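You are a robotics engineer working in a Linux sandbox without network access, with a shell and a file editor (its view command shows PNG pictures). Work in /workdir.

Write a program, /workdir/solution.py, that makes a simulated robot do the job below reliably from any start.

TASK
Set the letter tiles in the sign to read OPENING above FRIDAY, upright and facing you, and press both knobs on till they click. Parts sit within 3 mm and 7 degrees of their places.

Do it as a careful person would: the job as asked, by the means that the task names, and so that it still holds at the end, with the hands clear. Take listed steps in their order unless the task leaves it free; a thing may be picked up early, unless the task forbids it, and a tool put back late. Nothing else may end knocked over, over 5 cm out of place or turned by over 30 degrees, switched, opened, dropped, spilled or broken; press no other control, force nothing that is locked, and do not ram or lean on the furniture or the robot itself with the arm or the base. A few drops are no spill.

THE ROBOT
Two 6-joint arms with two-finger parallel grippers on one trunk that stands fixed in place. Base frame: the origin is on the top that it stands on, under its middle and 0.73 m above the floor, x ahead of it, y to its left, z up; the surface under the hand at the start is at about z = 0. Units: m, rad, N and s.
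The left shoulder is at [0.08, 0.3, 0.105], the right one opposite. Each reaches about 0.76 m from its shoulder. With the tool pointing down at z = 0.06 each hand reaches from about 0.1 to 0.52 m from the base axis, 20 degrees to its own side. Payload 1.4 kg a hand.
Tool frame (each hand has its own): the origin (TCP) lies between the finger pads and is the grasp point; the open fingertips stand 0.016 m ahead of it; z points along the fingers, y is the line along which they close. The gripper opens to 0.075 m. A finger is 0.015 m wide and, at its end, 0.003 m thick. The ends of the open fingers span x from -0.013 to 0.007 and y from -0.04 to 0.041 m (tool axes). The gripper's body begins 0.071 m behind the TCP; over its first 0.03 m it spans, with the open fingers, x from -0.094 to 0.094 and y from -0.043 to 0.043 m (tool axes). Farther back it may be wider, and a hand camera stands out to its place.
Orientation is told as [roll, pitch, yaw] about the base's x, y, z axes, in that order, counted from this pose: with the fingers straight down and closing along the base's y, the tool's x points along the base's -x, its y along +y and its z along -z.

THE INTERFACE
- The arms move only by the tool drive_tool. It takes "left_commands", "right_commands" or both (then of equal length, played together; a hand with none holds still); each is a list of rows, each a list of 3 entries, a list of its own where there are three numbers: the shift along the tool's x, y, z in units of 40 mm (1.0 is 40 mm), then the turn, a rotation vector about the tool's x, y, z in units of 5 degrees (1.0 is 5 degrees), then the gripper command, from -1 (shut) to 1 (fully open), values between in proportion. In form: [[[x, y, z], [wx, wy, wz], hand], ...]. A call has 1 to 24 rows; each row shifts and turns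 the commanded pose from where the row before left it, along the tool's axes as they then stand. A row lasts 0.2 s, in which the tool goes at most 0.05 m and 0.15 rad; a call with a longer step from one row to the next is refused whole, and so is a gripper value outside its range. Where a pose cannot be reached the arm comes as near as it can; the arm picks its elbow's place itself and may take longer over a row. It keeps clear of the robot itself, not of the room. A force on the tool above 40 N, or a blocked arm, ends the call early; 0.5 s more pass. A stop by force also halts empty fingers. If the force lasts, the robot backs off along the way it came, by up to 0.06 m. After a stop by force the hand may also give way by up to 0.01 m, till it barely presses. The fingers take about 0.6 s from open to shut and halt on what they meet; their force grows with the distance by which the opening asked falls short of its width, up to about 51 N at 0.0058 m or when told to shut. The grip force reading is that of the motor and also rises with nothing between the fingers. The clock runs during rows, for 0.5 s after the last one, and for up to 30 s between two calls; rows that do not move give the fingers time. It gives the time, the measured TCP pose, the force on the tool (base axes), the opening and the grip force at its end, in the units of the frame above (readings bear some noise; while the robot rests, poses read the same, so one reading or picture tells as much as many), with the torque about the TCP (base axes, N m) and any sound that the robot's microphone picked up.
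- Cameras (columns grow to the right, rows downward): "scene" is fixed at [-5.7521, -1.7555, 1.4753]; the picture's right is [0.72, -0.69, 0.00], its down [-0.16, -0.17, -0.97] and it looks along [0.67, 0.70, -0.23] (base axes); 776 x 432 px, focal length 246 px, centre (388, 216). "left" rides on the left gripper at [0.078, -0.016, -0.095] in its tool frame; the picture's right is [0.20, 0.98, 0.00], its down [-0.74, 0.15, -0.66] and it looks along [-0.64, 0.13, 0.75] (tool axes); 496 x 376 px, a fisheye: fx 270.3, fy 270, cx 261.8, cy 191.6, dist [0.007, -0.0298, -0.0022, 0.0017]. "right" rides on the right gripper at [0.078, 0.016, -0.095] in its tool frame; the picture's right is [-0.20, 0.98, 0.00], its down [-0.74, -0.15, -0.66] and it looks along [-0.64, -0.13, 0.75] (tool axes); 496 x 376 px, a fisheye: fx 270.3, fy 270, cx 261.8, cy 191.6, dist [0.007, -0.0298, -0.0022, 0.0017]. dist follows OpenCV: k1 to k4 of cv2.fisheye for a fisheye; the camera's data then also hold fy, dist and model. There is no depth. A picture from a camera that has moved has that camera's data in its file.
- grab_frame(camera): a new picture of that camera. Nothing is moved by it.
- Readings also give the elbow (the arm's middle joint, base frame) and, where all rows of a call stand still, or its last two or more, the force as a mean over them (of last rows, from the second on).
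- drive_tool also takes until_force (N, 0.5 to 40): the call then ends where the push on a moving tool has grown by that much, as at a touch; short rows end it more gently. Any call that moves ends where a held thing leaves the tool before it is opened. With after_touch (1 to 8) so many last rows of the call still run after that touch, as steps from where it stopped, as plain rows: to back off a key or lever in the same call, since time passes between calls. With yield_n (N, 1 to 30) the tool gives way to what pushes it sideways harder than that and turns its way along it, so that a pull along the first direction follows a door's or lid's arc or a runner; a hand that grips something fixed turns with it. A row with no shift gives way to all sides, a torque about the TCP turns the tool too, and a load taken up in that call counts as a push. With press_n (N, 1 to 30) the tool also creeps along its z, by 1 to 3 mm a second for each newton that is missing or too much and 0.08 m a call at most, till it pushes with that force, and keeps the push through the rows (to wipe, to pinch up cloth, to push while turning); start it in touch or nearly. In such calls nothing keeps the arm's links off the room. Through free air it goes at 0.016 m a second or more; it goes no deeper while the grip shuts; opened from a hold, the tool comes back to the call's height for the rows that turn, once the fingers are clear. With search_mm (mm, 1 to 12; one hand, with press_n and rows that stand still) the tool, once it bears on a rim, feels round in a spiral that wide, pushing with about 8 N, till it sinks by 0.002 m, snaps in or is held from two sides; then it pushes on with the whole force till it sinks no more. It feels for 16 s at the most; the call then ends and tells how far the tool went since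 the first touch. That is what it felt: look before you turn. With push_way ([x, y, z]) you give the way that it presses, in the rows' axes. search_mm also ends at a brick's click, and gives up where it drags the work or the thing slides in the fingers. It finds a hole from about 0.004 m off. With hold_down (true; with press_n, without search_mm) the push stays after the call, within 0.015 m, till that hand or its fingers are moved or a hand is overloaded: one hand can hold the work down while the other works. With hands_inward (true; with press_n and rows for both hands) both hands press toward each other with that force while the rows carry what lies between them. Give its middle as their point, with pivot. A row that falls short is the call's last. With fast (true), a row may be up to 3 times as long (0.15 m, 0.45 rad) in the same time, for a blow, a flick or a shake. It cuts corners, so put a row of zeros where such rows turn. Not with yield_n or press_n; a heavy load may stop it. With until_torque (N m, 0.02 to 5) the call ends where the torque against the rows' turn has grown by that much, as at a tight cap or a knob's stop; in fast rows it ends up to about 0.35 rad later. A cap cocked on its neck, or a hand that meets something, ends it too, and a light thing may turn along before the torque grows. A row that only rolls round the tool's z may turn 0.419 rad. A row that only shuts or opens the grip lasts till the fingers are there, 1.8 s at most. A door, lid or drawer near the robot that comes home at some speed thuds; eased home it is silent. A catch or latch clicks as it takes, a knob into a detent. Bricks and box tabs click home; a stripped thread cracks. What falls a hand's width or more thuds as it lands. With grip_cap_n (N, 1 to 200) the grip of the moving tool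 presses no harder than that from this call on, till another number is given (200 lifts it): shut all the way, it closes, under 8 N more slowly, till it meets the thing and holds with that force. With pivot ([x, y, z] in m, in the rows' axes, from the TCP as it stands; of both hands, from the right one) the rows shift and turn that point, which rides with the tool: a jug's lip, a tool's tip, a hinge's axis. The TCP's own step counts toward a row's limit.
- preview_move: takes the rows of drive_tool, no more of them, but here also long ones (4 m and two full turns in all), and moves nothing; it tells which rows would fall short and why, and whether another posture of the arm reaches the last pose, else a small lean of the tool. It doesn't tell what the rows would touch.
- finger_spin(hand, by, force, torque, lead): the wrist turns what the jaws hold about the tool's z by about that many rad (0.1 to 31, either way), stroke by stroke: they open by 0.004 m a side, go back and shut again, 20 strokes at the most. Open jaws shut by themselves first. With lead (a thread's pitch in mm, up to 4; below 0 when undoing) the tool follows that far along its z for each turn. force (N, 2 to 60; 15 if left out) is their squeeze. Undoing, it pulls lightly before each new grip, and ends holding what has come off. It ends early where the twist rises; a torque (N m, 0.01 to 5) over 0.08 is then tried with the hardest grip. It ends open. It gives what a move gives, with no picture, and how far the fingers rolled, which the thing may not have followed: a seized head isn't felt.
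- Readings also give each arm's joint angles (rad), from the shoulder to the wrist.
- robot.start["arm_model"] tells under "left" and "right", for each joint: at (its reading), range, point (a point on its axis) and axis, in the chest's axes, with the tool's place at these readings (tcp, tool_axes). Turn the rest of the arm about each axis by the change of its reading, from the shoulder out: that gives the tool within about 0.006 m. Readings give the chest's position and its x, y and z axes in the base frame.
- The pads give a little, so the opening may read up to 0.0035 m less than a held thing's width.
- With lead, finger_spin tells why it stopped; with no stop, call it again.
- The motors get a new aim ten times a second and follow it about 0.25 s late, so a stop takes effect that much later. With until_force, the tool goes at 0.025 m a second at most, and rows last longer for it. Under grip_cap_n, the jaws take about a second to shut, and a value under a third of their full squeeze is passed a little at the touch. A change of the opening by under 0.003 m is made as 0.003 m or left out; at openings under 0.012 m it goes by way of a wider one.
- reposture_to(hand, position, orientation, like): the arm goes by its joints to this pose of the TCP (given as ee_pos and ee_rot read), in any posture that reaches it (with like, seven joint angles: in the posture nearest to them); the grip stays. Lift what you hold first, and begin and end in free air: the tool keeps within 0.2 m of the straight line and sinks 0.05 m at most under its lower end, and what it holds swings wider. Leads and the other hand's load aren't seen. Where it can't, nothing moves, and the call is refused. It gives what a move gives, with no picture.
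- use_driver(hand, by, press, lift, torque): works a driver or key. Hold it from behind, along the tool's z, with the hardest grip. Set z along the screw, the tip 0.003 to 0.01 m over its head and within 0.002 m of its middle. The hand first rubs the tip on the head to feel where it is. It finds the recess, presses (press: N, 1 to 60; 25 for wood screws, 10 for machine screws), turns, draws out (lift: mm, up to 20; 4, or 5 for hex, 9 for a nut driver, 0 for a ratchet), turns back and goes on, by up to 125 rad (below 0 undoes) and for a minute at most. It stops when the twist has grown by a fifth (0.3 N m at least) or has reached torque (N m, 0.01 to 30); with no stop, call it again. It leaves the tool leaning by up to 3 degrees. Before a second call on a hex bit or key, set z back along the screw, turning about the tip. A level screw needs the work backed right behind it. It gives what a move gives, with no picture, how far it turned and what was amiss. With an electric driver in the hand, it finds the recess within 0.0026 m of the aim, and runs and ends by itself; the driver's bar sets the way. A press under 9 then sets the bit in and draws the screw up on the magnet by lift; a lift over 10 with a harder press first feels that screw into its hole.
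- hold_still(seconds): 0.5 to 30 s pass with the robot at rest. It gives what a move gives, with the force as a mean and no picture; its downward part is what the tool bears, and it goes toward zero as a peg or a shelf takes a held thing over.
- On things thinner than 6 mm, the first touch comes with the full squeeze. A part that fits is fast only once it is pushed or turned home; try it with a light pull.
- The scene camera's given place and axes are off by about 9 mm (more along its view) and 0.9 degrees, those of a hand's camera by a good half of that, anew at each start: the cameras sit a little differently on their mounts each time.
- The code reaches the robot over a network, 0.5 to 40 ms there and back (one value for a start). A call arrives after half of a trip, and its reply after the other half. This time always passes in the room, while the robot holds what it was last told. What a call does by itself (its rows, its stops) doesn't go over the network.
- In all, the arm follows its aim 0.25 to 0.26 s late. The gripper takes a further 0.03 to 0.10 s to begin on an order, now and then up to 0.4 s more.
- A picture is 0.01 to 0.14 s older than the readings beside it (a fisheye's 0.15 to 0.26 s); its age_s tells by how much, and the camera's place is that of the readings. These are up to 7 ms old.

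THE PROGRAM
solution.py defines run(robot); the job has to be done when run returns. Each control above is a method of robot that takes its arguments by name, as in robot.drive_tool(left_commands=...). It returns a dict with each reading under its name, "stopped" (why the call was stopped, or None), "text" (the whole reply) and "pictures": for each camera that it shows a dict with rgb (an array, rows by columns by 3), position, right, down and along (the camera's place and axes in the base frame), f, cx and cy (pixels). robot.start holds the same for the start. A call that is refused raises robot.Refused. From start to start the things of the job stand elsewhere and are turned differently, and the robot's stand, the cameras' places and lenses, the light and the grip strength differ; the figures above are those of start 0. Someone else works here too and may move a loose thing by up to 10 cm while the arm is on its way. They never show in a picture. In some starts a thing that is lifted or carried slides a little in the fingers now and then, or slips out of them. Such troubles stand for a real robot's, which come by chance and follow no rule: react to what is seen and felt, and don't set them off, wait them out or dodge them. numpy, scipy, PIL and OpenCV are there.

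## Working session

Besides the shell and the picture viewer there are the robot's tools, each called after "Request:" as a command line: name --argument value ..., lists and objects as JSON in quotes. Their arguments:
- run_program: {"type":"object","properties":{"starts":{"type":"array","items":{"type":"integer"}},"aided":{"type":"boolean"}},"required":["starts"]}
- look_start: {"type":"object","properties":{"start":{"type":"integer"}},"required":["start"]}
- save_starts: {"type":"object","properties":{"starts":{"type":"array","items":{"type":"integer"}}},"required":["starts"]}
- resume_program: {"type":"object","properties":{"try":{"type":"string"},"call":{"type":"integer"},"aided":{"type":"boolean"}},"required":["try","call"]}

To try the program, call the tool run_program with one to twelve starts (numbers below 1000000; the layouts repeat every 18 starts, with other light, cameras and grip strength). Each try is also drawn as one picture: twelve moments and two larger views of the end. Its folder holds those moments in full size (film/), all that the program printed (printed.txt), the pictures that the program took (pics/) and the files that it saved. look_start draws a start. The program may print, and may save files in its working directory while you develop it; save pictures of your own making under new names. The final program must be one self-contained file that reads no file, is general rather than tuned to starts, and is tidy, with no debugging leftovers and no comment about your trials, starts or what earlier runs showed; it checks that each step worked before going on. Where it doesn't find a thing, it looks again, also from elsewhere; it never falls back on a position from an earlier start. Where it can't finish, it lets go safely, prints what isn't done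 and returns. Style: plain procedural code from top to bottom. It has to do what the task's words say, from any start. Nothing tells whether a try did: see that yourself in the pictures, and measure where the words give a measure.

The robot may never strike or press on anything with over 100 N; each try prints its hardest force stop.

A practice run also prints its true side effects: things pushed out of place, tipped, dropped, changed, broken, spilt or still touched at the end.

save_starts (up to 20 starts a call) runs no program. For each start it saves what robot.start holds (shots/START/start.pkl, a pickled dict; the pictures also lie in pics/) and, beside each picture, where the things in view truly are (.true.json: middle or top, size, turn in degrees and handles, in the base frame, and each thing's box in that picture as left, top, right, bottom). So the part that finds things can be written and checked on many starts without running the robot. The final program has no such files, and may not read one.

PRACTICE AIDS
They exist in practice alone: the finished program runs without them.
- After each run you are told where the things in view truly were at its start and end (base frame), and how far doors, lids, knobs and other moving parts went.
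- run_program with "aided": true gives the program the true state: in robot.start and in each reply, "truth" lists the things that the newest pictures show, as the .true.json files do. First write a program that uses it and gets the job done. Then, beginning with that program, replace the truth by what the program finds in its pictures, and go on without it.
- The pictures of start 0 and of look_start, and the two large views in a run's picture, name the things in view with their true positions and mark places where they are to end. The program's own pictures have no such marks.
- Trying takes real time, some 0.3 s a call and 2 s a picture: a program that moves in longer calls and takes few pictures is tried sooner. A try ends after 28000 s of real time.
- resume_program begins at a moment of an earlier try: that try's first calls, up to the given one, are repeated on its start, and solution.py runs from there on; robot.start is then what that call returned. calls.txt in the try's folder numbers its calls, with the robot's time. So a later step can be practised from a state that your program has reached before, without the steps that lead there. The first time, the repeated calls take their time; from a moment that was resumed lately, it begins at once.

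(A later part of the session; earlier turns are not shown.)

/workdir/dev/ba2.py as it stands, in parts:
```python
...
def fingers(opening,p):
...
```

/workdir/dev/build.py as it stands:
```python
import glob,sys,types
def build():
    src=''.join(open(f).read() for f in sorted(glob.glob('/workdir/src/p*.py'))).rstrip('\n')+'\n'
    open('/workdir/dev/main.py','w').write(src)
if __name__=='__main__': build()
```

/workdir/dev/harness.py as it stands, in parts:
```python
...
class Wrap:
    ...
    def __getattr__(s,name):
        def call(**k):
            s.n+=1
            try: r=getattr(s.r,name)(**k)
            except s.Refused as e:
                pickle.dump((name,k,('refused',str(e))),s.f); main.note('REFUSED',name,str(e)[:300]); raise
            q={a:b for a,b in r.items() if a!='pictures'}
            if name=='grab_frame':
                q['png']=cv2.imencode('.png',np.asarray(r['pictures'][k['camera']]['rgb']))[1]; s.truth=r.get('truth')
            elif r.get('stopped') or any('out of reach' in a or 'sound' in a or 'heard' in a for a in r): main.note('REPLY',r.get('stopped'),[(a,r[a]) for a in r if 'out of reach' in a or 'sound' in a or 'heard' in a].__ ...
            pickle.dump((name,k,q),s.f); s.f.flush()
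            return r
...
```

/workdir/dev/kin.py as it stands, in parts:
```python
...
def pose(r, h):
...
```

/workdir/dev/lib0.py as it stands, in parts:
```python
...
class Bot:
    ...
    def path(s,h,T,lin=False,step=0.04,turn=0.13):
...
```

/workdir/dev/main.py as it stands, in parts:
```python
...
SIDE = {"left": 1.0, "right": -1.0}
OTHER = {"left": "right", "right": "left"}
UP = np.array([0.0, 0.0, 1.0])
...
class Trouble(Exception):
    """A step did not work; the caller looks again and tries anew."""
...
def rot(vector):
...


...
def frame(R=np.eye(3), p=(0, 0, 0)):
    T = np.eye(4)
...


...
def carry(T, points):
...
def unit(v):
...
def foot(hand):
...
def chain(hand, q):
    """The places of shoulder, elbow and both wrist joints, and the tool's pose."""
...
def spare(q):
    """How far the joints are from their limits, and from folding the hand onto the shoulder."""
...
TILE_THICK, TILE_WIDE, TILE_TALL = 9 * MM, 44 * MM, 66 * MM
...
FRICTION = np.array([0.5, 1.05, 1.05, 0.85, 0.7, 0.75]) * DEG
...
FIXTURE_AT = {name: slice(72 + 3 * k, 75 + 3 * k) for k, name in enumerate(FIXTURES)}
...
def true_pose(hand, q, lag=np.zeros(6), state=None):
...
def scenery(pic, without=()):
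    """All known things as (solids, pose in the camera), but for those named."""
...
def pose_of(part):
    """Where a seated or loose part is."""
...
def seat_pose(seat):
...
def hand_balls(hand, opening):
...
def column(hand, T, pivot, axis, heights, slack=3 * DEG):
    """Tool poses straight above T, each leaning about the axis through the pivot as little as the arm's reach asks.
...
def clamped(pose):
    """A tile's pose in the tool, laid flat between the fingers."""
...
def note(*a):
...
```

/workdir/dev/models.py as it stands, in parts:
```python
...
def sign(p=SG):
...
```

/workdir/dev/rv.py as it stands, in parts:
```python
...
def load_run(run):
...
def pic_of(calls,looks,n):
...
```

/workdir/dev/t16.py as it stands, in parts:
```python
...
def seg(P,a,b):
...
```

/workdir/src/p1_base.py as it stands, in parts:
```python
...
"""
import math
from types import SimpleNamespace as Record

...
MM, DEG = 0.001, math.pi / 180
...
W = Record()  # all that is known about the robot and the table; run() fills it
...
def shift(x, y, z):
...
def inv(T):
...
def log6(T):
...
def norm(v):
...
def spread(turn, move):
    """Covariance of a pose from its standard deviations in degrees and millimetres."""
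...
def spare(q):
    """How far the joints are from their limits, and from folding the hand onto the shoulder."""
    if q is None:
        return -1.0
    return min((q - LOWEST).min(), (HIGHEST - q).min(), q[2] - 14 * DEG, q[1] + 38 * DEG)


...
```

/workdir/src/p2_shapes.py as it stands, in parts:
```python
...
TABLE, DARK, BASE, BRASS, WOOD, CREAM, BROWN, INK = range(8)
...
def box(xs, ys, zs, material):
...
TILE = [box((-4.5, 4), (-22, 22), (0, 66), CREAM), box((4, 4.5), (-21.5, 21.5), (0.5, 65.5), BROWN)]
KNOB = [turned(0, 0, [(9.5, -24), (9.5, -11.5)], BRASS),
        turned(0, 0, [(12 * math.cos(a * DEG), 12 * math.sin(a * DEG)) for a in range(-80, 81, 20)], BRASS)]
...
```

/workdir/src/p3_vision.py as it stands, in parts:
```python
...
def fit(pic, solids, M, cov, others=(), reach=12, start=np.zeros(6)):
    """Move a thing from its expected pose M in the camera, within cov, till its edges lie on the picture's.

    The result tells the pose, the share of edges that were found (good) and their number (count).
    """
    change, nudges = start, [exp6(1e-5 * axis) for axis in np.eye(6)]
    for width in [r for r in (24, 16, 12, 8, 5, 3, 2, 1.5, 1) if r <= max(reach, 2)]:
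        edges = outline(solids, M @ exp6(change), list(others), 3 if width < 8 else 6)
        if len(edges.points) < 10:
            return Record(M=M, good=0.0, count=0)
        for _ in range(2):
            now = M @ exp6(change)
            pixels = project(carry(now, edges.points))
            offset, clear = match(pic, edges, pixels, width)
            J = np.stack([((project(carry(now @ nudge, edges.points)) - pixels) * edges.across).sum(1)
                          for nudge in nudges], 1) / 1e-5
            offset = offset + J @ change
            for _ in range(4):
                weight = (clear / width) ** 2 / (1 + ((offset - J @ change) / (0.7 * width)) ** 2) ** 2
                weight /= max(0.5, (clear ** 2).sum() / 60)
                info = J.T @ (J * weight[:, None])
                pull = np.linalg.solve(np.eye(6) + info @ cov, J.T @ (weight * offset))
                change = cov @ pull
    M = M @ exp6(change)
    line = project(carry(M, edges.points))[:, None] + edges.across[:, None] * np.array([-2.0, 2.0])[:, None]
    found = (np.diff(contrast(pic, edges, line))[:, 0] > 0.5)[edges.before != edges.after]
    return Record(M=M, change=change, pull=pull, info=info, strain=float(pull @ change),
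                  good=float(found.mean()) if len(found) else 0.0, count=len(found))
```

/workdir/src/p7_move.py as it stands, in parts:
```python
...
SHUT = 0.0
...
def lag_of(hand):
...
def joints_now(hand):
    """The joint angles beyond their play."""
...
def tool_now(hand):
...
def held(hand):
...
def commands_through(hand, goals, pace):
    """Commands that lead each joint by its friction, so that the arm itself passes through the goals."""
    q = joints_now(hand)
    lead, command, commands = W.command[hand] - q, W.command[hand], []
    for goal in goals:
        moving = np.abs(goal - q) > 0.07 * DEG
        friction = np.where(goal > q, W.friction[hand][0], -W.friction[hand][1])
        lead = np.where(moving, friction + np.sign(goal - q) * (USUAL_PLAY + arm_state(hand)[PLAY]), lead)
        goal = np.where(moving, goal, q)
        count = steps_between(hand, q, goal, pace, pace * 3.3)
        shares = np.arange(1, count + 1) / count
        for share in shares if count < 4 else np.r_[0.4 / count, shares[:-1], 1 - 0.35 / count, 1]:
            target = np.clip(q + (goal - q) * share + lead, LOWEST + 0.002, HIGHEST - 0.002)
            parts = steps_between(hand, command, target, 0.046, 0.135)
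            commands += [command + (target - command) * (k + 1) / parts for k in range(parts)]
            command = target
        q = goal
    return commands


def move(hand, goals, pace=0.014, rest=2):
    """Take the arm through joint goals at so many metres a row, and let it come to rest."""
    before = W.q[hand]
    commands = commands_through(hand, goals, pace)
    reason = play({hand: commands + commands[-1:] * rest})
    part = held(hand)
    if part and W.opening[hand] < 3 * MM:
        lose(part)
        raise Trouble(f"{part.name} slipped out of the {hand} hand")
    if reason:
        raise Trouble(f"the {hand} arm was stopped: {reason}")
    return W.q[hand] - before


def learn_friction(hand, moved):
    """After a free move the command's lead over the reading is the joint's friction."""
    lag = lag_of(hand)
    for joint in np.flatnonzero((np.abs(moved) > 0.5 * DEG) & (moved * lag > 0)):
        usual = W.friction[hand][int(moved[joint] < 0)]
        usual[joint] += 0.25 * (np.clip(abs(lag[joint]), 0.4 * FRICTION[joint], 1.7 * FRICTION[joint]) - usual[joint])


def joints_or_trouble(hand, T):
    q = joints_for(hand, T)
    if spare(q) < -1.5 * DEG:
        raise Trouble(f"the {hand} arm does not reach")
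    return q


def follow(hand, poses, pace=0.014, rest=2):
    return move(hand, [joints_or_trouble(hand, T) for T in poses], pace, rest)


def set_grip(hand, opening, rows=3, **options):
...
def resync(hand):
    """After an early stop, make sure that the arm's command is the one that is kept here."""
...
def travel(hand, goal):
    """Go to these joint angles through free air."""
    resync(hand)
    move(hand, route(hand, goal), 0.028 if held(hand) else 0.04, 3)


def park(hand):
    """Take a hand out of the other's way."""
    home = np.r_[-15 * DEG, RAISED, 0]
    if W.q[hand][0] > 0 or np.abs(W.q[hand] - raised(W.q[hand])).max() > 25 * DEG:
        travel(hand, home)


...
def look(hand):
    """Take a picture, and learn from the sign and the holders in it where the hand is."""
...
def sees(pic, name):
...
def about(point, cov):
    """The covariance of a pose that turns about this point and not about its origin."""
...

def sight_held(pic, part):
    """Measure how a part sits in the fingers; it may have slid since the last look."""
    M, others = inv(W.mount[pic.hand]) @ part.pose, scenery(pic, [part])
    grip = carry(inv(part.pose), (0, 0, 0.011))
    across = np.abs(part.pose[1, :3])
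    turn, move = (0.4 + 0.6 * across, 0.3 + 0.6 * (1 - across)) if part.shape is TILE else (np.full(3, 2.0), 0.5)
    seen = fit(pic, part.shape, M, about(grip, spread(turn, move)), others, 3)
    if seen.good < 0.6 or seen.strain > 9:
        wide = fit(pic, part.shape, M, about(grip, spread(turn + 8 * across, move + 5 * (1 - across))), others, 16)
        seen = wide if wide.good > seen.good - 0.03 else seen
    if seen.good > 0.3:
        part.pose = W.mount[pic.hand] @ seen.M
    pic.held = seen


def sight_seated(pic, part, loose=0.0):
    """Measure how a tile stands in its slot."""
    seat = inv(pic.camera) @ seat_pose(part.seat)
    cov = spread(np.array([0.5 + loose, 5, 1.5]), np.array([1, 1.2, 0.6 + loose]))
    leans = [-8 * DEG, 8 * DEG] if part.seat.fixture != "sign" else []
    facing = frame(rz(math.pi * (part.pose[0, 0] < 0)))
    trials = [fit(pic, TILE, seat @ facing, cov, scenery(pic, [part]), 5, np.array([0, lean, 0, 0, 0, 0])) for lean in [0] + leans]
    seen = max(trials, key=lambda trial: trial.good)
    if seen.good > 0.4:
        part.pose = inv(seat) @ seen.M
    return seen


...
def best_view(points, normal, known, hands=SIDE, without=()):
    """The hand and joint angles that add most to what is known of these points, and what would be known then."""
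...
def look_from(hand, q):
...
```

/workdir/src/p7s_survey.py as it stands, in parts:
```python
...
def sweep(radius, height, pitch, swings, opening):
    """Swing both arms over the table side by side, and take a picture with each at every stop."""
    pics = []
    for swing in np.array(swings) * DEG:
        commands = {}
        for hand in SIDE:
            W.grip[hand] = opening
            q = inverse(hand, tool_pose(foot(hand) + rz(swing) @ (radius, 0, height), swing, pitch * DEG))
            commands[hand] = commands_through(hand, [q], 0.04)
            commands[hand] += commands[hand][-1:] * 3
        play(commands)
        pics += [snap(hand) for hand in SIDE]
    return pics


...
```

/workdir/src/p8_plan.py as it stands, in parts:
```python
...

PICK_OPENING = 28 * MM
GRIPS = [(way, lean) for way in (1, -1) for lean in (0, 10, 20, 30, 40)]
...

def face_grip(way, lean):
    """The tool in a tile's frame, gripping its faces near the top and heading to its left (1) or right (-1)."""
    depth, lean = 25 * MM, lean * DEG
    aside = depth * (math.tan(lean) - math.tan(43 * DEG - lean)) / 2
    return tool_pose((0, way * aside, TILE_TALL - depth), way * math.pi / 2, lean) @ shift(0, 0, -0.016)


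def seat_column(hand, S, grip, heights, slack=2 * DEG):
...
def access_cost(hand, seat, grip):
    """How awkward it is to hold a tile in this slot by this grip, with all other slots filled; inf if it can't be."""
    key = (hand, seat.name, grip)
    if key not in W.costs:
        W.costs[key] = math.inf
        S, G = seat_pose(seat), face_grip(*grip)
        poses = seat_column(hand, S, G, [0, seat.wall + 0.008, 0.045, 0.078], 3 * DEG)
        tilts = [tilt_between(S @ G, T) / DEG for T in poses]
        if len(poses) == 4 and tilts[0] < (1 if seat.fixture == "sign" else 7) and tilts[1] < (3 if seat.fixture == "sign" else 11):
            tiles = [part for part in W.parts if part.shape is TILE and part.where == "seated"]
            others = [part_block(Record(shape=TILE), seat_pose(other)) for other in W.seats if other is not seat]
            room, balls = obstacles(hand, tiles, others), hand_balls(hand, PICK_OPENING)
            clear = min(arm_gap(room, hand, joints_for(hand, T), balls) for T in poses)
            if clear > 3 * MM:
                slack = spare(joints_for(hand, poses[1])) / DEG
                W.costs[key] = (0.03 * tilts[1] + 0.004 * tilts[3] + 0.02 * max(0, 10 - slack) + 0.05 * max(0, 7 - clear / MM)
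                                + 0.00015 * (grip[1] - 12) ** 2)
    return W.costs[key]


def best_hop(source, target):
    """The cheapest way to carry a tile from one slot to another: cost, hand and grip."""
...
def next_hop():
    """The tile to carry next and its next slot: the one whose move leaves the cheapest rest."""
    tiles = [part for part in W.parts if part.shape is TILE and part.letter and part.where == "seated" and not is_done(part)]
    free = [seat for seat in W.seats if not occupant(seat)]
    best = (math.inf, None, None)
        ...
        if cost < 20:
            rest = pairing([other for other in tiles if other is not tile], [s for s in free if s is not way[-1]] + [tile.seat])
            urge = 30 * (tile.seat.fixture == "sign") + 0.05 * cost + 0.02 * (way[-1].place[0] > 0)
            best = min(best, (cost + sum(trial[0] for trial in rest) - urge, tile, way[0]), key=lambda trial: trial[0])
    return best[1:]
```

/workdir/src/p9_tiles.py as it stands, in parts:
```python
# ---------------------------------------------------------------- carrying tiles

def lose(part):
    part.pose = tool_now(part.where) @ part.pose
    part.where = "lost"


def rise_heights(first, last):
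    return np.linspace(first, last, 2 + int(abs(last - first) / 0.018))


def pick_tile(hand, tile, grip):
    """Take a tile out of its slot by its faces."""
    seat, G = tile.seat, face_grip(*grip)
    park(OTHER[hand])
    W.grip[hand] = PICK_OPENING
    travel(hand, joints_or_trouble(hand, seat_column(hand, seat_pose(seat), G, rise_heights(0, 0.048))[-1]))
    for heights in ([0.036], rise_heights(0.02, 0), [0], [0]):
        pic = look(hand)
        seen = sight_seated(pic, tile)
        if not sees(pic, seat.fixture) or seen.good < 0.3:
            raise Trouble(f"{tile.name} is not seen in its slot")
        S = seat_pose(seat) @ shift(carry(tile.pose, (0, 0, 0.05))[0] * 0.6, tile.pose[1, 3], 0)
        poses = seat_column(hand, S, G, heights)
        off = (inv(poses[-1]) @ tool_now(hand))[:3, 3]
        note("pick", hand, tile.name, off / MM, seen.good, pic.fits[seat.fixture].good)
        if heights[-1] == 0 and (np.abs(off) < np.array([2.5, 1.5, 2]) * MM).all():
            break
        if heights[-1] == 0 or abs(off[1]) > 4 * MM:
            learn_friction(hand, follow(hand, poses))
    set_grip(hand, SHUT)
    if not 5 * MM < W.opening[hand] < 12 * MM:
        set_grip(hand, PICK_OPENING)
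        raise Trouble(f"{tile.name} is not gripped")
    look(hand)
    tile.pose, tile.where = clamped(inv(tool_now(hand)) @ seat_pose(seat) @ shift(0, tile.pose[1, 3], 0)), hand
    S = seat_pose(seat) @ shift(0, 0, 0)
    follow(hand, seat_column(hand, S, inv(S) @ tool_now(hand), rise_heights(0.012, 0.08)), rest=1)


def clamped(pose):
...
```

```bash
cd /workdir/dev; cat > t18.py <<'E'
exec(open('t16.py').read().split('def model')[0])
def own(q,op):
    balls=hand_balls('right',op); (shoulder, elbow, bend, wrist), tool = chain('right', q); P=carry(tool,balls[:,:3])[None]
    return [(seg(P,a[None],b[None])[0]-balls[:,3]).min()-0.045 for a,b in ((shoulder,elbow),(f,shoulder),(np.zeros(3),np.array([0,0,0.3])))]
O=np.array([own(q,0.075) for q in Q])/MM
m=O[:,:2].min(1); far=O[:,2]>90
for lo in range(-30,70,5):
    k=(m>=lo)&(m<lo+5)&far; print(lo,k.sum(),bad[k].sum(),end=' | ')
print()
for lo in range(0,120,10):
    k=(O[:,2]>=lo)&(O[:,2]<lo+10)&(m>30); print(lo,k.sum(),bad[k].sum(),end=' | ')
print(np.array(own(np.radians([12,-37,142,75,90,-78]),0.02))/MM,np.array(own(np.radians([12,-37,142,75,90,-78]),0.075))/MM)
E
python3 t18.py
```

```text
608 0.31414473684210525
-30 14 14 | -25 18 18 | -20 14 13 | -15 23 19 | -10 29 22 | -5 21 13 | 0 21 4 | 5 18 1 | 10 28 3 | 15 29 3 | 20 24 1 | 25 28 0 | 30 24 1 | 35 24 0 | 40 30 1 | 45 25 0 | 50 20 0 | 55 15 0 | 60 13 0 | 65 13 0 | 
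0 0 0 | 10 4 1 | 20 6 0 | 30 3 0 | 40 3 0 | 50 1 0 | 60 3 0 | 70 5 0 | 80 5 0 | 90 6 1 | 100 10 0 | 110 10 0 | [ 11.369  11.369 216.875] [-14.944 -14.944 216.875]
```

```bash
cd /workdir; python3 - <<'E'
import re
def sub(f,a,b,c=1):
    s=open(f).read(); assert a in s,(f,a); open(f,'w').write(s.replace(a,b,c))
sub('src/p1_base.py','q[1] + 38 * DEG','q[1] + 55 * DEG')
sub('src/p1_base.py','import math\n','import itertools\nimport math\n')
sub('src/p2_shapes.py','KNOB = [','TILE_SHADE = [box((-4.5, 4.5), (-22, 22), (65.8, 66.1), DARK)]  # the top of a tile between the fingers\nKNOB = [')
sub('src/p3_vision.py','return Record(M=M, good=0.0, count=0)','return Record(M=M, change=start, good=0.0, count=0, support=0.0, strain=0.0)')
sub('src/p3_vision.py','''    return Record(M=M, change=change, pull=pull, info=info, strain=float(pull @ change),
''','''    return Record(M=M, change=change, pull=pull, info=info, strain=float(pull @ change),
                  support=float(np.mean(clear / (1 + (offset - J @ change) ** 2))),
''')
s=open('src/p7_move.py').read()
a=s.index('def sight_held'); b=s.index('def sight_seated')
s=s[:a]+'''def sight_held(pic, part):
    """Measure how a part sits in the fingers; it may have slid since it was gripped."""
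    M, others = inv(W.mount[pic.hand]) @ part.gripped, scenery(pic, [part])
    grip = carry(inv(part.gripped), (0, 0, 0.011))
    across = np.abs(part.gripped[1, :3])
    shape = TILE + TILE_SHADE if part.shape is TILE and across[0] > 0.9 else part.shape
    turn, move = (0.4 + 0.4 * across, 0.3 + 0.6 * (1 - across)) if part.shape is TILE else (np.full(3, 2.0), 0.5)
    seen = fit(pic, shape, M, about(grip, spread(turn, move)), others, 3)
    wide = fit(pic, shape, M, about(grip, spread(turn + 6 * across, move + 4 * (1 - across))), others, 12)
    slide = log6(inv(seen.M) @ wide.M)
    pic.held = seen
    pic.note = (seen.support, wide.support, slide[:3] / DEG, slide[3:] / MM)
    if norm(slide[3:]) > 2 * MM and wide.support > seen.support + 0.04:
        seen = wide
        part.gripped = W.mount[pic.hand] @ seen.M
    part.pose = W.mount[pic.hand] @ seen.M


'''+s[b:]
open('src/p7_move.py','w').write(s)
E
cd dev; cat > t19.py <<'E'
from rv import *
np.set_printoptions(precision=1,floatmode='fixed',sign=' ')
calls,looks=load_run(sys.argv[1]); g=None
for n in sorted(looks):
    l=looks[n]; hp=[p for p in l['parts'] if p[2]==l['hand']]
    if not hp: g=None; last=n; continue
    if g is None:
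        pic=pic_of(calls,looks,last); t=[p for p in W.parts if p.name==hp[0][0] and p.where=='seated']
        t=min(t,key=lambda p:norm(pose_of(p)[:3,3]-pic.camera[:3,3]))
        g=clamped(inv(true_pose(pic.hand,pic.q,pic.lag))@seat_pose(t.seat)@shift(0,t.pose[1,3],0)); print()
    pic=pic_of(calls,looks,n); p=held(pic.hand); p.gripped=g; sight_held(pic,p); d=log6(inv(g)@p.pose)
    print(n,d[:3]/DEG,d[3:]/MM,f'{pic.held.good:.2f} {pic.held.strain:.1f} | {pic.note[0]:.2f} {pic.note[1]:.2f}',*pic.note[2:])
E
python3 t19.py 010 | awk 'NR<75'
```

```text
60 [ 0.4  0.0 -0.2] [-0.3  1.1 -0.8] 0.81 2.3 | 0.30 0.33 [ 2.6  0.1  0.0] [ 0.1  1.1 -2.7]
62 [-0.0 -0.1 -0.0] [-0.0  0.4 -0.7] 0.78 1.1 | 0.29 0.31 [ 0.9  0.0 -0.0] [ 0.1  0.1 -1.3]
64 [ 0.2  0.0 -0.1] [-0.3  0.8 -0.9] 0.77 2.3 | 0.28 0.29 [ 1.5  0.0 -0.0] [ 0.2  0.4 -1.9]
66 [-0.0 -0.2 -0.0] [-0.0  0.5 -0.9] 0.79 1.7 | 0.31 0.32 [ 0.8  0.1 -0.0] [ 0.1 -0.1 -1.4]
68 [ 0.3  0.0 -0.1] [-0.3  0.9 -0.9] 0.77 2.3 | 0.30 0.31 [ 0.9  0.0 -0.0] [ 0.1  0.1 -1.3]
70 [ 0.1  0.1 -0.1] [-0.3  0.8 -0.9] 0.78 2.2 | 0.31 0.32 [ 1.5  0.0 -0.0] [ 0.1  0.6 -1.7]
72 [-0.0 -0.1 -0.0] [-0.1  0.6 -0.9] 0.79 1.7 | 0.30 0.31 [ 0.8  0.0 -0.0] [ 0.1  0.0 -1.3]
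74 [-0.0 -0.1 -0.1] [-0.1  0.5 -0.8] 0.78 1.5 | 0.31 0.32 [ 0.8  0.0 -0.0] [ 0.1  0.0 -1.3]
76 [-0.0 -0.1 -0.0] [-0.1  0.5 -0.8] 0.79 1.5 | 0.31 0.33 [ 0.9  0.0 -0.0] [ 0.1  0.1 -1.4]
78 [ 0.0 -0.1 -0.1] [-0.1  0.6 -0.9] 0.78 1.8 | 0.30 0.31 [ 0.9  0.0 -0.0] [ 0.1  0.0 -1.3]
80 [ 0.0 -0.1 -0.0] [-0.1  0.6 -0.8] 0.79 1.4 | 0.30 0.32 [ 0.9  0.0 -0.0] [ 0.1  0.1 -1.3]
83 [-0.1 -0.2 -0.0] [ 0.0  0.3 -0.8] 0.73 1.4 | 0.26 0.27 [ 1.4  0.1 -0.0] [-0.0  0.6 -1.5]
85 [-0.3 -0.1  0.0] [-0.0  0.2 -0.9] 0.73 1.7 | 0.24 0.25 [ 1.3  0.1 -0.1] [ 0.0  0.3 -1.6]

102 [-0.7  0.3  0.2] [-0.3 -0.8 -0.8] 0.85 2.0 | 0.28 0.28 [-0.5 -0.0 -0.0] [-0.0 -0.9  0.2]
104 [-0.8  0.3  0.2] [-0.3 -1.1 -0.7] 0.84 2.8 | 0.30 0.30 [-0.6 -0.0 -0.1] [-0.1 -1.4  0.5]
106 [-1.0  0.3  0.3] [-0.3 -1.1 -0.8] 0.77 3.1 | 0.27 0.29 [-0.8 -0.0 -0.1] [-0.1 -1.7  0.4]
108 [-0.9  0.1  0.2] [-0.1 -1.0 -0.8] 0.75 2.5 | 0.28 0.29 [-0.7 -0.0 -0.0] [-0.0 -1.3  0.3]
110 [-1.0  0.2  0.3] [-0.1 -1.1 -0.8] 0.75 2.7 | 0.29 0.30 [-0.6 -0.0 -0.1] [-0.1 -1.3  0.4]
112 [-1.0  0.1  0.2] [-0.0 -1.0 -0.8] 0.74 2.4 | 0.29 0.29 [-0.7 -0.0 -0.1] [-0.0 -1.3  0.3]
114 [-0.9 -0.0  0.2] [ 0.1 -1.0 -0.7] 0.70 2.3 | 0.26 0.27 [-0.8 -0.0 -0.1] [-0.0 -1.4  0.3]
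117 [-1.1 -0.0  0.2] [ 0.1 -1.1 -0.9] 0.73 2.8 | 0.25 0.25 [-0.6 -0.0 -0.0] [-0.1 -1.4  0.5]
119 [-1.1  0.0  0.1] [ 0.0 -1.1 -0.9] 0.69 2.7 | 0.23 0.24 [-0.7 -0.0 -0.0] [-0.0 -1.4  0.4]

135 [ 0.1  0.3 -0.2] [-0.3  0.6 -0.1] 0.80 1.5 | 0.24 0.25 [-0.5  0.0  0.1] [-0.2  0.6  1.2]
137 [ 0.7  0.2 -0.3] [-0.2  1.1 -0.5] 0.85 2.2 | 0.32 0.32 [ 0.5  0.0  0.1] [-0.1  0.8  0.1]
139 [ 0.6  0.0 -0.2] [ 0.1  1.0 -0.5] 0.82 1.6 | 0.31 0.32 [ 0.6  0.0  0.1] [-0.1  0.8  0.0]
141 [ 0.6 -0.0 -0.3] [ 0.1  0.9 -0.5] 0.83 1.6 | 0.32 0.32 [ 0.7  0.1  0.1] [-0.1  0.8 -0.1]
143 [ 0.4  0.1 -0.3] [ 0.0  0.7 -0.3] 0.82 1.2 | 0.29 0.30 [ 0.8  0.0  0.1] [-0.1  1.0 -0.2]
145 [ 0.4 -0.0 -0.3] [ 0.1  0.7 -0.4] 0.83 1.2 | 0.30 0.30 [ 1.0  0.0  0.1] [-0.1  1.3 -0.1]
148 [ 0.3 -0.1 -0.2] [ 0.1  1.0 -0.7] 0.68 1.8 | 0.26 0.27 [ 1.3  0.2  0.1] [-0.2  1.4  0.4]
150 [ 0.2 -0.0 -0.2] [ 0.1  1.0 -0.8] 0.63 2.1 | 0.26 0.28 [ 1.6  0.2  0.1] [-0.2  1.6  0.5]

167 [ 0.0  0.1  0.0] [-0.1 -0.0 -0.0] 0.72 0.1 | 0.27 0.27 [ 1.1  0.0  0.0] [-0.0  0.8  0.6]
169 [-0.0 -0.1  0.1] [ 0.2 -0.1 -0.0] 0.76 0.2 | 0.31 0.31 [-0.0 -0.0 -0.0] [-0.0 -0.2  0.0]
171 [ 0.1 -0.1  0.1] [ 0.1  0.1  0.0] 0.72 0.2 | 0.31 0.31 [ 1.2 -0.0  0.0] [-0.0  0.9  0.7]
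173 [ 0.0 -0.1  0.1] [ 0.1  0.0  0.0] 0.74 0.2 | 0.32 0.32 [ 0.7  0.0  0.0] [-0.0  0.3  0.4]
175 [ 0.0 -0.1  0.1] [ 0.1  0.1 -0.0] 0.73 0.1 | 0.29 0.29 [ 1.1  0.0  0.1] [-0.0  1.0  0.5]
177 [-0.1 -0.1  0.1] [ 0.1 -0.2 -0.1] 0.75 0.1 | 0.26 0.27 [-0.7  0.0 -0.0] [-0.1 -0.8 -0.3]
179 [-0.1 -0.0  0.1] [ 0.1 -0.2 -0.1] 0.74 0.1 | 0.26 0.26 [-1.3  0.0 -0.0] [-0.1 -1.3 -0.5]
181 [-0.1 -0.1  0.1] [ 0.1 -0.1 -0.0] 0.70 0.1 | 0.25 0.25 [-1.4  0.1 -0.0] [-0.1 -1.4 -0.6]

196 [ 0.1  0.2  0.1] [ 0.0 -0.3 -0.0] 0.75 0.7 | 0.22 0.22 [ 0.8 -0.0 -0.1] [-0.1 -0.7  1.4]
198 [ 0.1  0.1  0.1] [ 0.1 -0.2 -0.1] 0.79 0.3 | 0.26 0.26 [-1.5 -0.1 -0.1] [ 0.0 -1.5 -0.8]
200 [-0.1  0.0  0.1] [ 0.1 -0.4 -0.2] 0.76 0.5 | 0.25 0.26 [-1.1  0.1 -0.1] [-0.2 -1.5 -0.3]
202 [-0.1 -0.0  0.1] [ 0.2 -0.4 -0.1] 0.71 0.6 | 0.23 0.24 [ 1.6 -0.1 -0.1] [-0.1  0.1  1.7]

215 [ 0.5  0.0  0.1] [-0.0  0.6 -0.2] 0.74 0.6 | 0.23 0.24 [-1.6  0.1 -0.0] [-0.1 -0.8 -1.3]
217 [ 0.0  0.2  0.1] [-0.2 -0.2 -0.5] 0.65 0.7 | 0.25 0.28 [-1.7 -0.0  0.0] [ 0.1 -1.2 -1.1]
219 [ 0.2 -0.1  0.1] [ 0.0 -0.1 -0.4] 0.64 0.3 | 0.25 0.27 [-2.0 -0.1  0.0] [ 0.1 -1.7 -1.1]
221 [ 0.1  0.0  0.1] [-0.0 -0.1 -0.4] 0.67 0.4 | 0.26 0.28 [-1.8 -0.0 -0.0] [ 0.1 -1.3 -1.2]
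223 [ 0.1 -0.0  0.1] [ 0.0 -0.1 -0.4] 0.67 0.3 | 0.25 0.27 [-2.1 -0.1 -0.0] [ 0.1 -1.8 -1.2]
225 [ 0.2  0.1 -0.1] [-0.2  0.0 -0.4] 0.60 0.6 | 0.18 0.20 [-1.0  0.0  0.1] [ 0.1  0.1 -1.2]
227 [ 0.2 -0.0 -0.1] [-0.1  0.1 -0.4] 0.37 0.5 | 0.15 0.18 [ 2.1  0.0  0.0] [-0.0  4.2 -0.4]

240 [ 0.6  0.2 -0.0] [-0.2 -0.1 -0.6] 0.73 1.8 | 0.24 0.25 [ 0.2 -0.0 -0.0] [ 0.0  0.0  0.2]
242 [ 0.6  0.1  0.0] [-0.2 -0.1 -0.7] 0.73 1.9 | 0.25 0.25 [-1.8  0.1  0.0] [-0.0 -0.9 -1.8]
244 [ 0.4  0.2 -0.0] [-0.3 -0.3 -0.7] 0.73 1.9 | 0.23 0.23 [-1.8  0.1  0.0] [ 0.0 -0.8 -2.0]
246 [ 0.0  0.1  0.2] [-0.4 -0.5 -1.2] 0.75 3.5 | 0.26 0.29 [-1.1  0.1 -0.1] [ 0.1 -0.2 -1.5]
248 [-0.2  0.1  0.2] [-0.4 -0.7 -1.4] 0.74 3.8 | 0.25 0.28 [-0.8  0.1 -0.1] [ 0.1 -0.1 -1.1]
250 [-0.1  0.0  0.2] [-0.3 -0.6 -1.2] 0.75 3.1 | 0.26 0.29 [-1.0  0.1 -0.1] [ 0.1 -0.3 -1.2]
252 [-0.3 -0.1  0.2] [-0.2 -0.8 -1.4] 0.80 3.7 | 0.26 0.27 [-0.5  0.1 -0.0] [ 0.1  0.6 -1.3]
254 [-0.1 -0.1  0.2] [-0.2 -0.6 -1.3] 0.73 3.3 | 0.24 0.26 [-1.1  0.1 -0.1] [ 0.1 -0.3 -1.4]
256 [ 0.1 -0.2  0.1] [-0.1 -0.4 -1.1] 0.74 2.6 | 0.23 0.26 [-1.1  0.1 -0.1] [ 0.1 -0.1 -1.5]
258 [ 0.0 -0.2  0.1] [-0.1 -0.5 -1.2] 0.75 2.9 | 0.24 0.28 [-1.0  0.1 -0.1] [ 0.1  0.1 -1.6]
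260 [-0.1 -0.2  0.2] [-0.1 -0.5 -1.2] 0.63 2.9 | 0.17 0.19 [-1.4  0.1 -0.1] [ 0.1 -0.8 -1.4]
262 [ 0.1 -0.1  0.1] [-0.3 -0.2 -1.0] 0.56 2.7 | 0.14 0.17 [-0.6  0.1 -0.1] [ 0.4 -6.6 -0.9]
264 [ 0.1 -0.1  0.1] [-0.2 -0.3 -1.0] 0.53 2.7 | 0.14 0.16 [-0.6  0.2 -0.1] [ 0.3 -6.5 -0.9]
266 [ 0.0 -0.2  0.2] [-0.2 -0.3 -1.0] 0.54 3.0 | 0.14 0.17 [-0.8  0.1 -0.1] [ 0.3 -6.7 -1.0]
```

```bash
cd /workdir; python3 - <<'E'
def sub(f,a,b,c=1):
    s=open(f).read(); assert a in s,(f,a); open(f,'w').write(s.replace(a,b,c))
sub('src/p7_move.py','''        for share in shares if count < 4 else np.r_[0.4 / count, shares[:-1], 1 - 0.35 / count, 1]:''',
'''        if count > 3:
            shares = np.r_[0.4 / count, shares]
        if goal_is_last:
            shares = np.r_[shares[:-1], 1 - np.array([0.7] if count == 1 else [0.45, 0.12]) / count, 1]
        for share in shares:''')
sub('src/p7_move.py','''    for goal in goals:
        moving''','''    for k, goal in enumerate(goals):
        goal_is_last = k == len(goals) - 1
        moving''')
sub('src/p7_move.py','(k + 1) / parts for k in range(parts)]','(j + 1) / parts for j in range(parts)]')
s=open('src/p7_move.py').read()
a=s.index('def learn_friction'); b=s.index('def joints_or_trouble')
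s=s[:a]+'''def nudge(hand, load, goal, slack, learn=True):
    """Bring a frame that rides with the tool to its goal by as few joints as will do, since each lands a little off."""
    def error(q):
        return log6(inv(goal) @ true_pose(hand, q, lag) @ load) / slack

    lag, best = lag_of(hand), (math.inf, None)
    now = error(W.q[hand])
    J = np.transpose([(error(W.q[hand] + 1e-4 * axis) - now) / 1e-4 for axis in np.eye(6)])
    for used in itertools.product((0, 1), repeat=6):
        step = np.linalg.lstsq(J * used, -now, rcond=1e-6)[0]
        scatter = norm(J.T) * used * np.where(step * lag > 0, 0.1, 0.17) * DEG
        beyond = max(0, min(spare(W.q[hand]), 1.2 * DEG) - spare(W.q[hand] + step)) / (0.1 * DEG)
        best = min(best, (norm(now + J @ step) ** 2 + norm(scatter) ** 2 + beyond ** 2, step), key=lambda trial: trial[0])
    moved = move(hand, [joints_now(hand) + best[1]], 0.008, 1)
    note("   nudge", best[1] / DEG, moved / DEG, lag_of(hand) / DEG)
    # After a free move the command's lead over the reading is the joint's friction.
    for joint in np.flatnonzero(learn * (np.abs(best[1]) > 0.1 * DEG) * (best[1] * lag_of(hand) > 0)):
        usual = W.friction[hand][int(best[1][joint] < 0)]
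        usual[joint] += 0.3 * (np.clip(abs(lag_of(hand)[joint]), 0.4 * FRICTION[joint], 1.7 * FRICTION[joint]) - usual[joint])


'''+s[b:]
s=s.replace('def move(hand, goals, pace=0.014, rest=2):','def move(hand, goals, pace=0.014, rest=1):').replace('def follow(hand, poses, pace=0.014, rest=2):','def follow(hand, poses, pace=0.018, rest=1):')
s=s.replace('0.028 if held(hand) else 0.04, 3)','0.03 if held(hand) else 0.04, 1)')
s=s.replace('''def park(hand):''','''def withdraw(hand):
    """Rise straight out of whatever the hand is among."""
    resync(hand)
    T = tool_now(hand)
    if T[2, 3] < 0.18:
        across = unit(np.cross(UP, T[:3, 3] - foot(hand)))
        poses = column(hand, T, T[:3, 3], across, [0.015, 0.03, 0.045, 0.06], 0)
        if poses:
            follow(hand, poses)


def park(hand):''')
open('src/p7_move.py','w').write(s)
sub('src/p7s_survey.py','commands[hand] += commands[hand][-1:] * 3','commands[hand] += commands[hand][-1:]')
sub('src/p8_plan.py','PICK_OPENING = 28 * MM','PICK_OPENING = 25 * MM')
sub('src/p8_plan.py','''if len(poses) == 4 and tilts[0]''','''if len(poses) >= 3 and tilts[0]''')
sub('src/p8_plan.py','''0.004 * tilts[3] + 0.02''','''0.004 * tilts[-1] + 0.3 * (4 - len(poses)) + 0.02''')
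sub('src/p8_plan.py','''+ 0.02 * (way[-1].place[0] > 0)
''','''+ 0.05 * (way[-1].place[0] > 0)
            urge += best_hop(([tile.seat] + way)[-2], way[-1])[2][0] * way[-1].place[1]
''')
sub('src/p8_plan.py','''def face_grip(''','''def neighbours(seat):
    return [part for part in W.parts if part.where == "seated" and part.seat.fixture == seat.fixture
            and 0 < norm(part.seat.place - seat.place) < 0.056]


def face_grip(''')
open('src/p9_tiles.py','w').write('''# ---------------------------------------------------------------- carrying tiles

GRIP_SLACK = np.array([3 * DEG, 3 * DEG, 3 * DEG, 2 * MM, 1 * MM, 1.5 * MM])
SLOT_SLACK = np.array([2.5 * DEG, 2 * DEG, 1.5 * DEG, 0.6 * MM, 0.6 * MM, 1.5 * MM])


def lose(part):
    part.pose = tool_now(part.where) @ part.pose
    part.where = "lost"


def rise_heights(first, last):
    return np.linspace(first, last, 2 + int(abs(last - first) / 0.018))


def look_at(hand, name):
    pic = look(hand)
    if not sees(pic, name):
        raise Trouble(f"the {name} fixture is not seen where it was")
    return pic


def pick_tile(hand, tile, grip):
    """Take a tile out of its slot by its faces."""
    def grip_poses(heights):
        S = seat_pose(seat) @ shift(carry(tile.pose, (0, 0, 0.05))[0] * 0.5, tile.pose[1, 3], 0)
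        poses = seat_column(hand, S, face_grip(*grip), heights)
        if not poses:
            raise Trouble(f"the {hand} arm does not reach {tile.name}")
        return poses

    seat = tile.seat
    park(OTHER[hand])
    W.grip[hand] = PICK_OPENING
    travel(hand, joints_or_trouble(hand, grip_poses(rise_heights(0, 0.045))[-1]))
    seen = sight_seated(look_at(hand, seat.fixture), tile)
    note("pick", hand, tile.name, (inv(grip_poses([0.045])[-1]) @ tool_now(hand))[:3, 3] / MM, seen.good, seen.support, log6(tile.pose)[:3] / DEG)
    follow(hand, grip_poses(rise_heights(0, 0.032))[::-1])
    seen = sight_seated(look_at(hand, seat.fixture), tile)
    for _ in range(3):
        off = (inv(grip_poses([0])[0]) @ tool_now(hand))[:3, 3]
        note("pick", hand, tile.name, off / MM, seen.good, seen.support)
        if (np.abs(off) < np.array([3.5, 2, 3]) * MM).all():
            break
        nudge(hand, np.eye(4), grip_poses([0])[0], GRIP_SLACK)
    set_grip(hand, SHUT)
    if not 5 * MM < W.opening[hand] < 12 * MM:
        set_grip(hand, PICK_OPENING)
        raise Trouble(f"{tile.name} is not gripped")
    tile.pose = tile.gripped = clamped(inv(tool_now(hand)) @ seat_pose(seat) @ shift(0, tile.pose[1, 3], 0))
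    tile.where = hand
    look(hand)
    loosen(seat.fixture)
    follow(hand, seat_column(hand, seat_pose(seat), inv(tile.pose), rise_heights(0.012, 0.08)), rest=0)


def loosen(name):
    """A holder that was touched may have shifted a little."""
    at = FIXTURE_AT[name]
    W.cov[at, at] += np.diag([1 * MM, 1 * MM, 0.4 * DEG]) ** 2 * (0.1 if name == "sign" else 1)


def clamped(pose):
    """A tile's pose in the tool, laid flat between the fingers."""
    normal = pose[:3, 0]
    R = rot(np.cross(normal, (0, math.copysign(1, normal[1]), 0))) @ pose[:3, :3]
    return frame(R, pose[:3, 3] * (1, 0, 1))


def seat_tile(hand, tile, seat):
    """Set the tile in the hand down in a slot, and let go."""
    def poses_at(heights, aside=0.0):
        poses = seat_column(hand, seat_pose(seat) @ shift(0, aside, 0), inv(tile.pose), heights)
        if not poses:
            raise Trouble(f"the {hand} arm does not reach slot {seat.name}")
        return poses

    def offset():
        return log6(inv(seat_pose(seat)) @ tool_now(hand) @ tile.pose)

    def aim(height, learn=True):
        nudge(hand, tile.pose, poses_at([height])[0] @ tile.pose, SLOT_SLACK, learn)
        note("  aimed", offset()[3:] / MM, offset()[:3] / DEG, W.reply[hand + "_wrist_force"])

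    def check():
        pic = look_at(hand, seat.fixture)
        off = offset()
        note("seat", hand, tile.name, seat.name, off[3:] / MM, off[:3] / DEG, pic.held.good, pic.fits[seat.fixture].good, *pic.note)

    beside = [np.sign(seat.place[1] - other.seat.place[1]) for other in neighbours(seat)]
    aside = 2 * MM * sum(beside)
    travel(hand, joints_or_trouble(hand, poses_at(rise_heights(0, 0.078), aside)[-1]))
    check()
    if beside and offset()[5] > TILE_TALL:
        follow(hand, poses_at([0.058, 0.07], aside)[::-1])
        if offset()[5] > TILE_TALL - 2.5 * MM:
            raise Trouble(f"{tile.name} does not pass its neighbours")
    follow(hand, poses_at(rise_heights(seat.wall + 0.005, min(0.06, offset()[5] - 0.012)), aside / 2)[::-1])
    for _ in range(10):
        check()
        for _ in range(3):
            off = offset()
            if abs(off[3]) + abs(off[2]) * 0.022 < 1.1 * MM and abs(off[4]) < 0.9 * MM and off[5] < seat.wall + 6 * MM:
                break
            aim(seat.wall + 0.003)
        aim(seat.wall - 0.005, False)
        if offset()[5] < seat.wall - 2.5 * MM:
            break
        aim(seat.wall + 0.003, False)
    else:
        raise Trouble(f"{tile.name} does not go into slot {seat.name}")
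    for depth in (1, 4, 8):
        aim(-depth * MM, False)
        if offset()[5] < 3 * MM:
            break
    check()
    if offset()[5] > seat.wall - 5 * MM:
        raise Trouble(f"{tile.name} is not down in slot {seat.name}")
    grip = inv(tile.pose)
    tile.where, tile.seat, tile.pose = "seated", seat, np.eye(4)
    set_grip(hand, PICK_OPENING - 2 * MM, 2)
    loosen(seat.fixture)
    follow(hand, seat_column(hand, seat_pose(seat), grip, rise_heights(0.012, 0.045)))
    seen = sight_seated(look(hand), tile, 2)
    note("left", tile.name, log6(tile.pose)[3:] / MM, log6(tile.pose)[:3] / DEG, seen.good)


def set_tiles():
    troubles = 0
    for _ in range(40):
        try:
            if not any(held(hand) for hand in SIDE):
                tile, seat = next_hop()
                if tile is None:
                    return
                cost, hand, grip = best_hop(tile.seat, seat)
                print(f"{tile.name}: {tile.seat.name} to {seat.name} with the {hand} hand", grip, round(cost, 2))
                pick_tile(hand, tile, grip)
            seat_tile(hand, tile, seat)
            troubles = 0
        except Trouble as trouble:
            print("TROUBLE", trouble)
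            troubles += 1
            look(hand)
            withdraw(hand)
            look(hand)
            if tile.where == "lost":
                points = np.array([tile.pose[:3, 3] * (1, 1, 0) + (x, y, 0.01) for x in (-0.05, 0.05) for y in (-0.05, 0.05)])
                look_from(*best_view(points, UP, np.zeros(4), [hand])[:2])
            if troubles > 2:
                if held(hand):
                    return
                tile.where = "lost"


def note(*a):
    pass


''')
E
python3 - <<'E'
s=open('/workdir/dev/harness.py').read()
s=s.replace("            s.n+=1\n","            s.n+=1; t0=time.time()\n").replace("q={a:b for a,b in r.items() if a!='pictures'}","q={a:b for a,b in r.items() if a!='pictures'}; q['real']=time.time()-t0")
open('/workdir/dev/harness.py','w').write(s)
E
cd dev; bash both.sh t12.py | cut -c1-230
```

```text
0 13 13 1s O>s11R10 P>s12R10 N>s16R-10 Y>s26R-10 F>s21R10 I>s15R-20 E>s13R10 N>s14R20 I>s23R10 D>s24R30 R>s22L-20 A>s25R10 G>s17R10
1 18 13 1s I>s23L-1 G>s11L1 G>s17L-30 P>s12R30 A>s11L1 A>s25L-10 F>s21R20 N>s11L1 N>s14L-20 O>s11L1 E>s13R20 D>l14L20 D>s24L-1 I>s15R20 R>l14L10 N>s16R10 R>s22L-1 Y>s26R20
2 17 13 1s P>s26R-10 P>s12R20 F>s26R-10 F>s21R10 N>s16R-1 E>s26R-10 E>s13R10 Y>s26R-10 I>s15R-1 A>s25L-30 N>s14L-30 D>s24L-20 I>s23L-10 G>s22L-10 G>s17R10 R>s22L-10 O>s11L-20
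3 14 13 1s P>s12R10 N>s16R-1 F>s21R10 E>s13R10 A>s25L-20 N>s14L-20 D>s24L-10 I>s15R1 I>s23L-10 G>s22L-10 G>s17R10 R>s22L-1 O>s11L-20 Y>s26R10
4 17 13 1s P>s26R-10 P>s12R20 F>s26R-10 F>s21R10 N>s16R-10 E>s26R-10 E>s13R10 I>s15R-1 Y>s26R-10 A>s25L-20 N>s14L-20 D>s24L-20 I>s23L-10 G>s22L-10 G>s17R10 R>s22L-10 O>s11L-10
5 17 13 1s P>s26R-10 P>s12R20 F>s26R-10 F>s21R10 N>s16R-1 E>s26R-10 E>s13R10 I>s15R-1 Y>s26R-10 A>s25L-20 N>s14L-20 D>s24L-10 I>s23L-10 G>s22L-10 G>s17R10 R>s22L-1 O>s11L-10
6 17 13 1s G>s21L10 G>s17L-10 O>s11L10 A>s21L10 A>s25L-10 R>s22L10 N>s14L10 I>s23L10 E>s13L-30 I>s15R30 D>s24L1 P>s26R20 P>s12L-10 N>s16R30 F>s26R10 F>s21L-10 Y>s26R20
7 17 13 1s P>s26R-10 P>s12R20 F>s26R-10 F>s21R10 N>s16R-1 E>s26R-10 E>s13R10 Y>s26R-10 I>s15R-1 A>s25L-20 N>s14L-20 D>s24L-20 I>s23L-20 G>s22L-10 G>s17R10 R>s22L-10 O>s11L-10
8 14 13 1s O>s11R20 F>s25R-10 F>s21R10 P>s12R1 N>s16R-10 Y>s26R-10 I>s15R-10 N>s14R20 I>s23R10 E>s13R-1 D>s24R30 A>s25R20 R>s22L-20 G>s17R10
9 15 13 1s O>s11R20 P>s12R10 N>s16R-10 Y>s26R-10 F>s21R10 I>s15R-20 E>s13R10 N>s14R30 D>l23L10 I>s23R20 D>s24R20 G>s22L-20 G>s17R1 A>s25R30 R>s22L-20
10 20 13 1s I>s23L-20 P>s26R-10 P>s12R20 F>s26R-10 F>s21R10 N>s16R-10 E>s26R-10 E>s13R10 Y>s26R-10 I>s15R-10 N>l14L10 N>s14R20 D>l14L10 D>s24R20 R>l14L10 R>s22L-10 G>l14L10 A>s25R30 O>s11L-10 G>s17R20
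11 14 13 1s P>s12R10 N>s16R-1 F>s21R10 E>s13R10 A>s25L-30 N>s14L-30 D>s24L-20 I>s15R1 I>s23L-20 G>s22L-10 G>s17R10 R>s22L-10 O>s11L-20 Y>s26R10
12 17 13 1s P>s15R-1 P>s12R20 F>s15R-1 F>s21R20 E>s15R-1 E>s13R20 N>s16R-1 Y>s26R-10 I>s15R-1 N>s14R30 D>s24L-30 I>s23L-20 G>s22L-10 G>s17R1 A>s25R20 R>s22L-10 O>s11L-10
13 15 13 1s O>s11R20 P>s12R10 N>s16R-20 Y>s26R-20 I>s15R-20 F>s21R1 E>s13R10 N>s14R30 D>l23L-10 I>s23R20 D>s24R20 G>s22L-20 G>s17R1 A>s25R20 R>s22L-20
14 13 13 1s G>s17L-30 P>s12R30 F>s21R20 E>s13R20 A>s25L-10 N>s14L-10 D>s24L-1 I>s15R20 I>s23L-20 N>s16R10 R>s22L-10 O>s11L-10 Y>s26R30
15 15 13 1s G>s22L10 G>s17L-20 O>s11L10 A>s21L10 A>s25L-10 R>s22L10 N>s14L10 I>s23L10 I>s15R30 D>s24L1 E>s13L-20 P>s12L-20 N>s16R20 F>s21L-30 Y>s26R10
16 13 13 1s G>s17L-30 P>s12R20 F>s21R20 E>s13R20 A>s25L-10 N>s14L-10 D>s24L-10 I>s15R20 I>s23L-10 N>s16R10 R>s22L-10 O>s11L-10 Y>s26R20
17 18 13 1s I>s23L-1 G>s11L1 G>s17L-30 P>s12R30 A>s11L1 A>s25L-20 F>s21R20 N>s11L1 N>s14L-20 O>s11L1 E>s13R20 D>l14L10 D>s24L-1 I>s15R10 R>l14L10 N>s16R10 R>s22L-1 Y>s26R20
```

```bash
cd /workdir; python3 dev/build.py; cat > solution.py <<'E'
import sys; sys.path.insert(0,'/workdir/dev')
import harness
def run(robot): harness.run(robot)
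E
```

```text
(no output)
```

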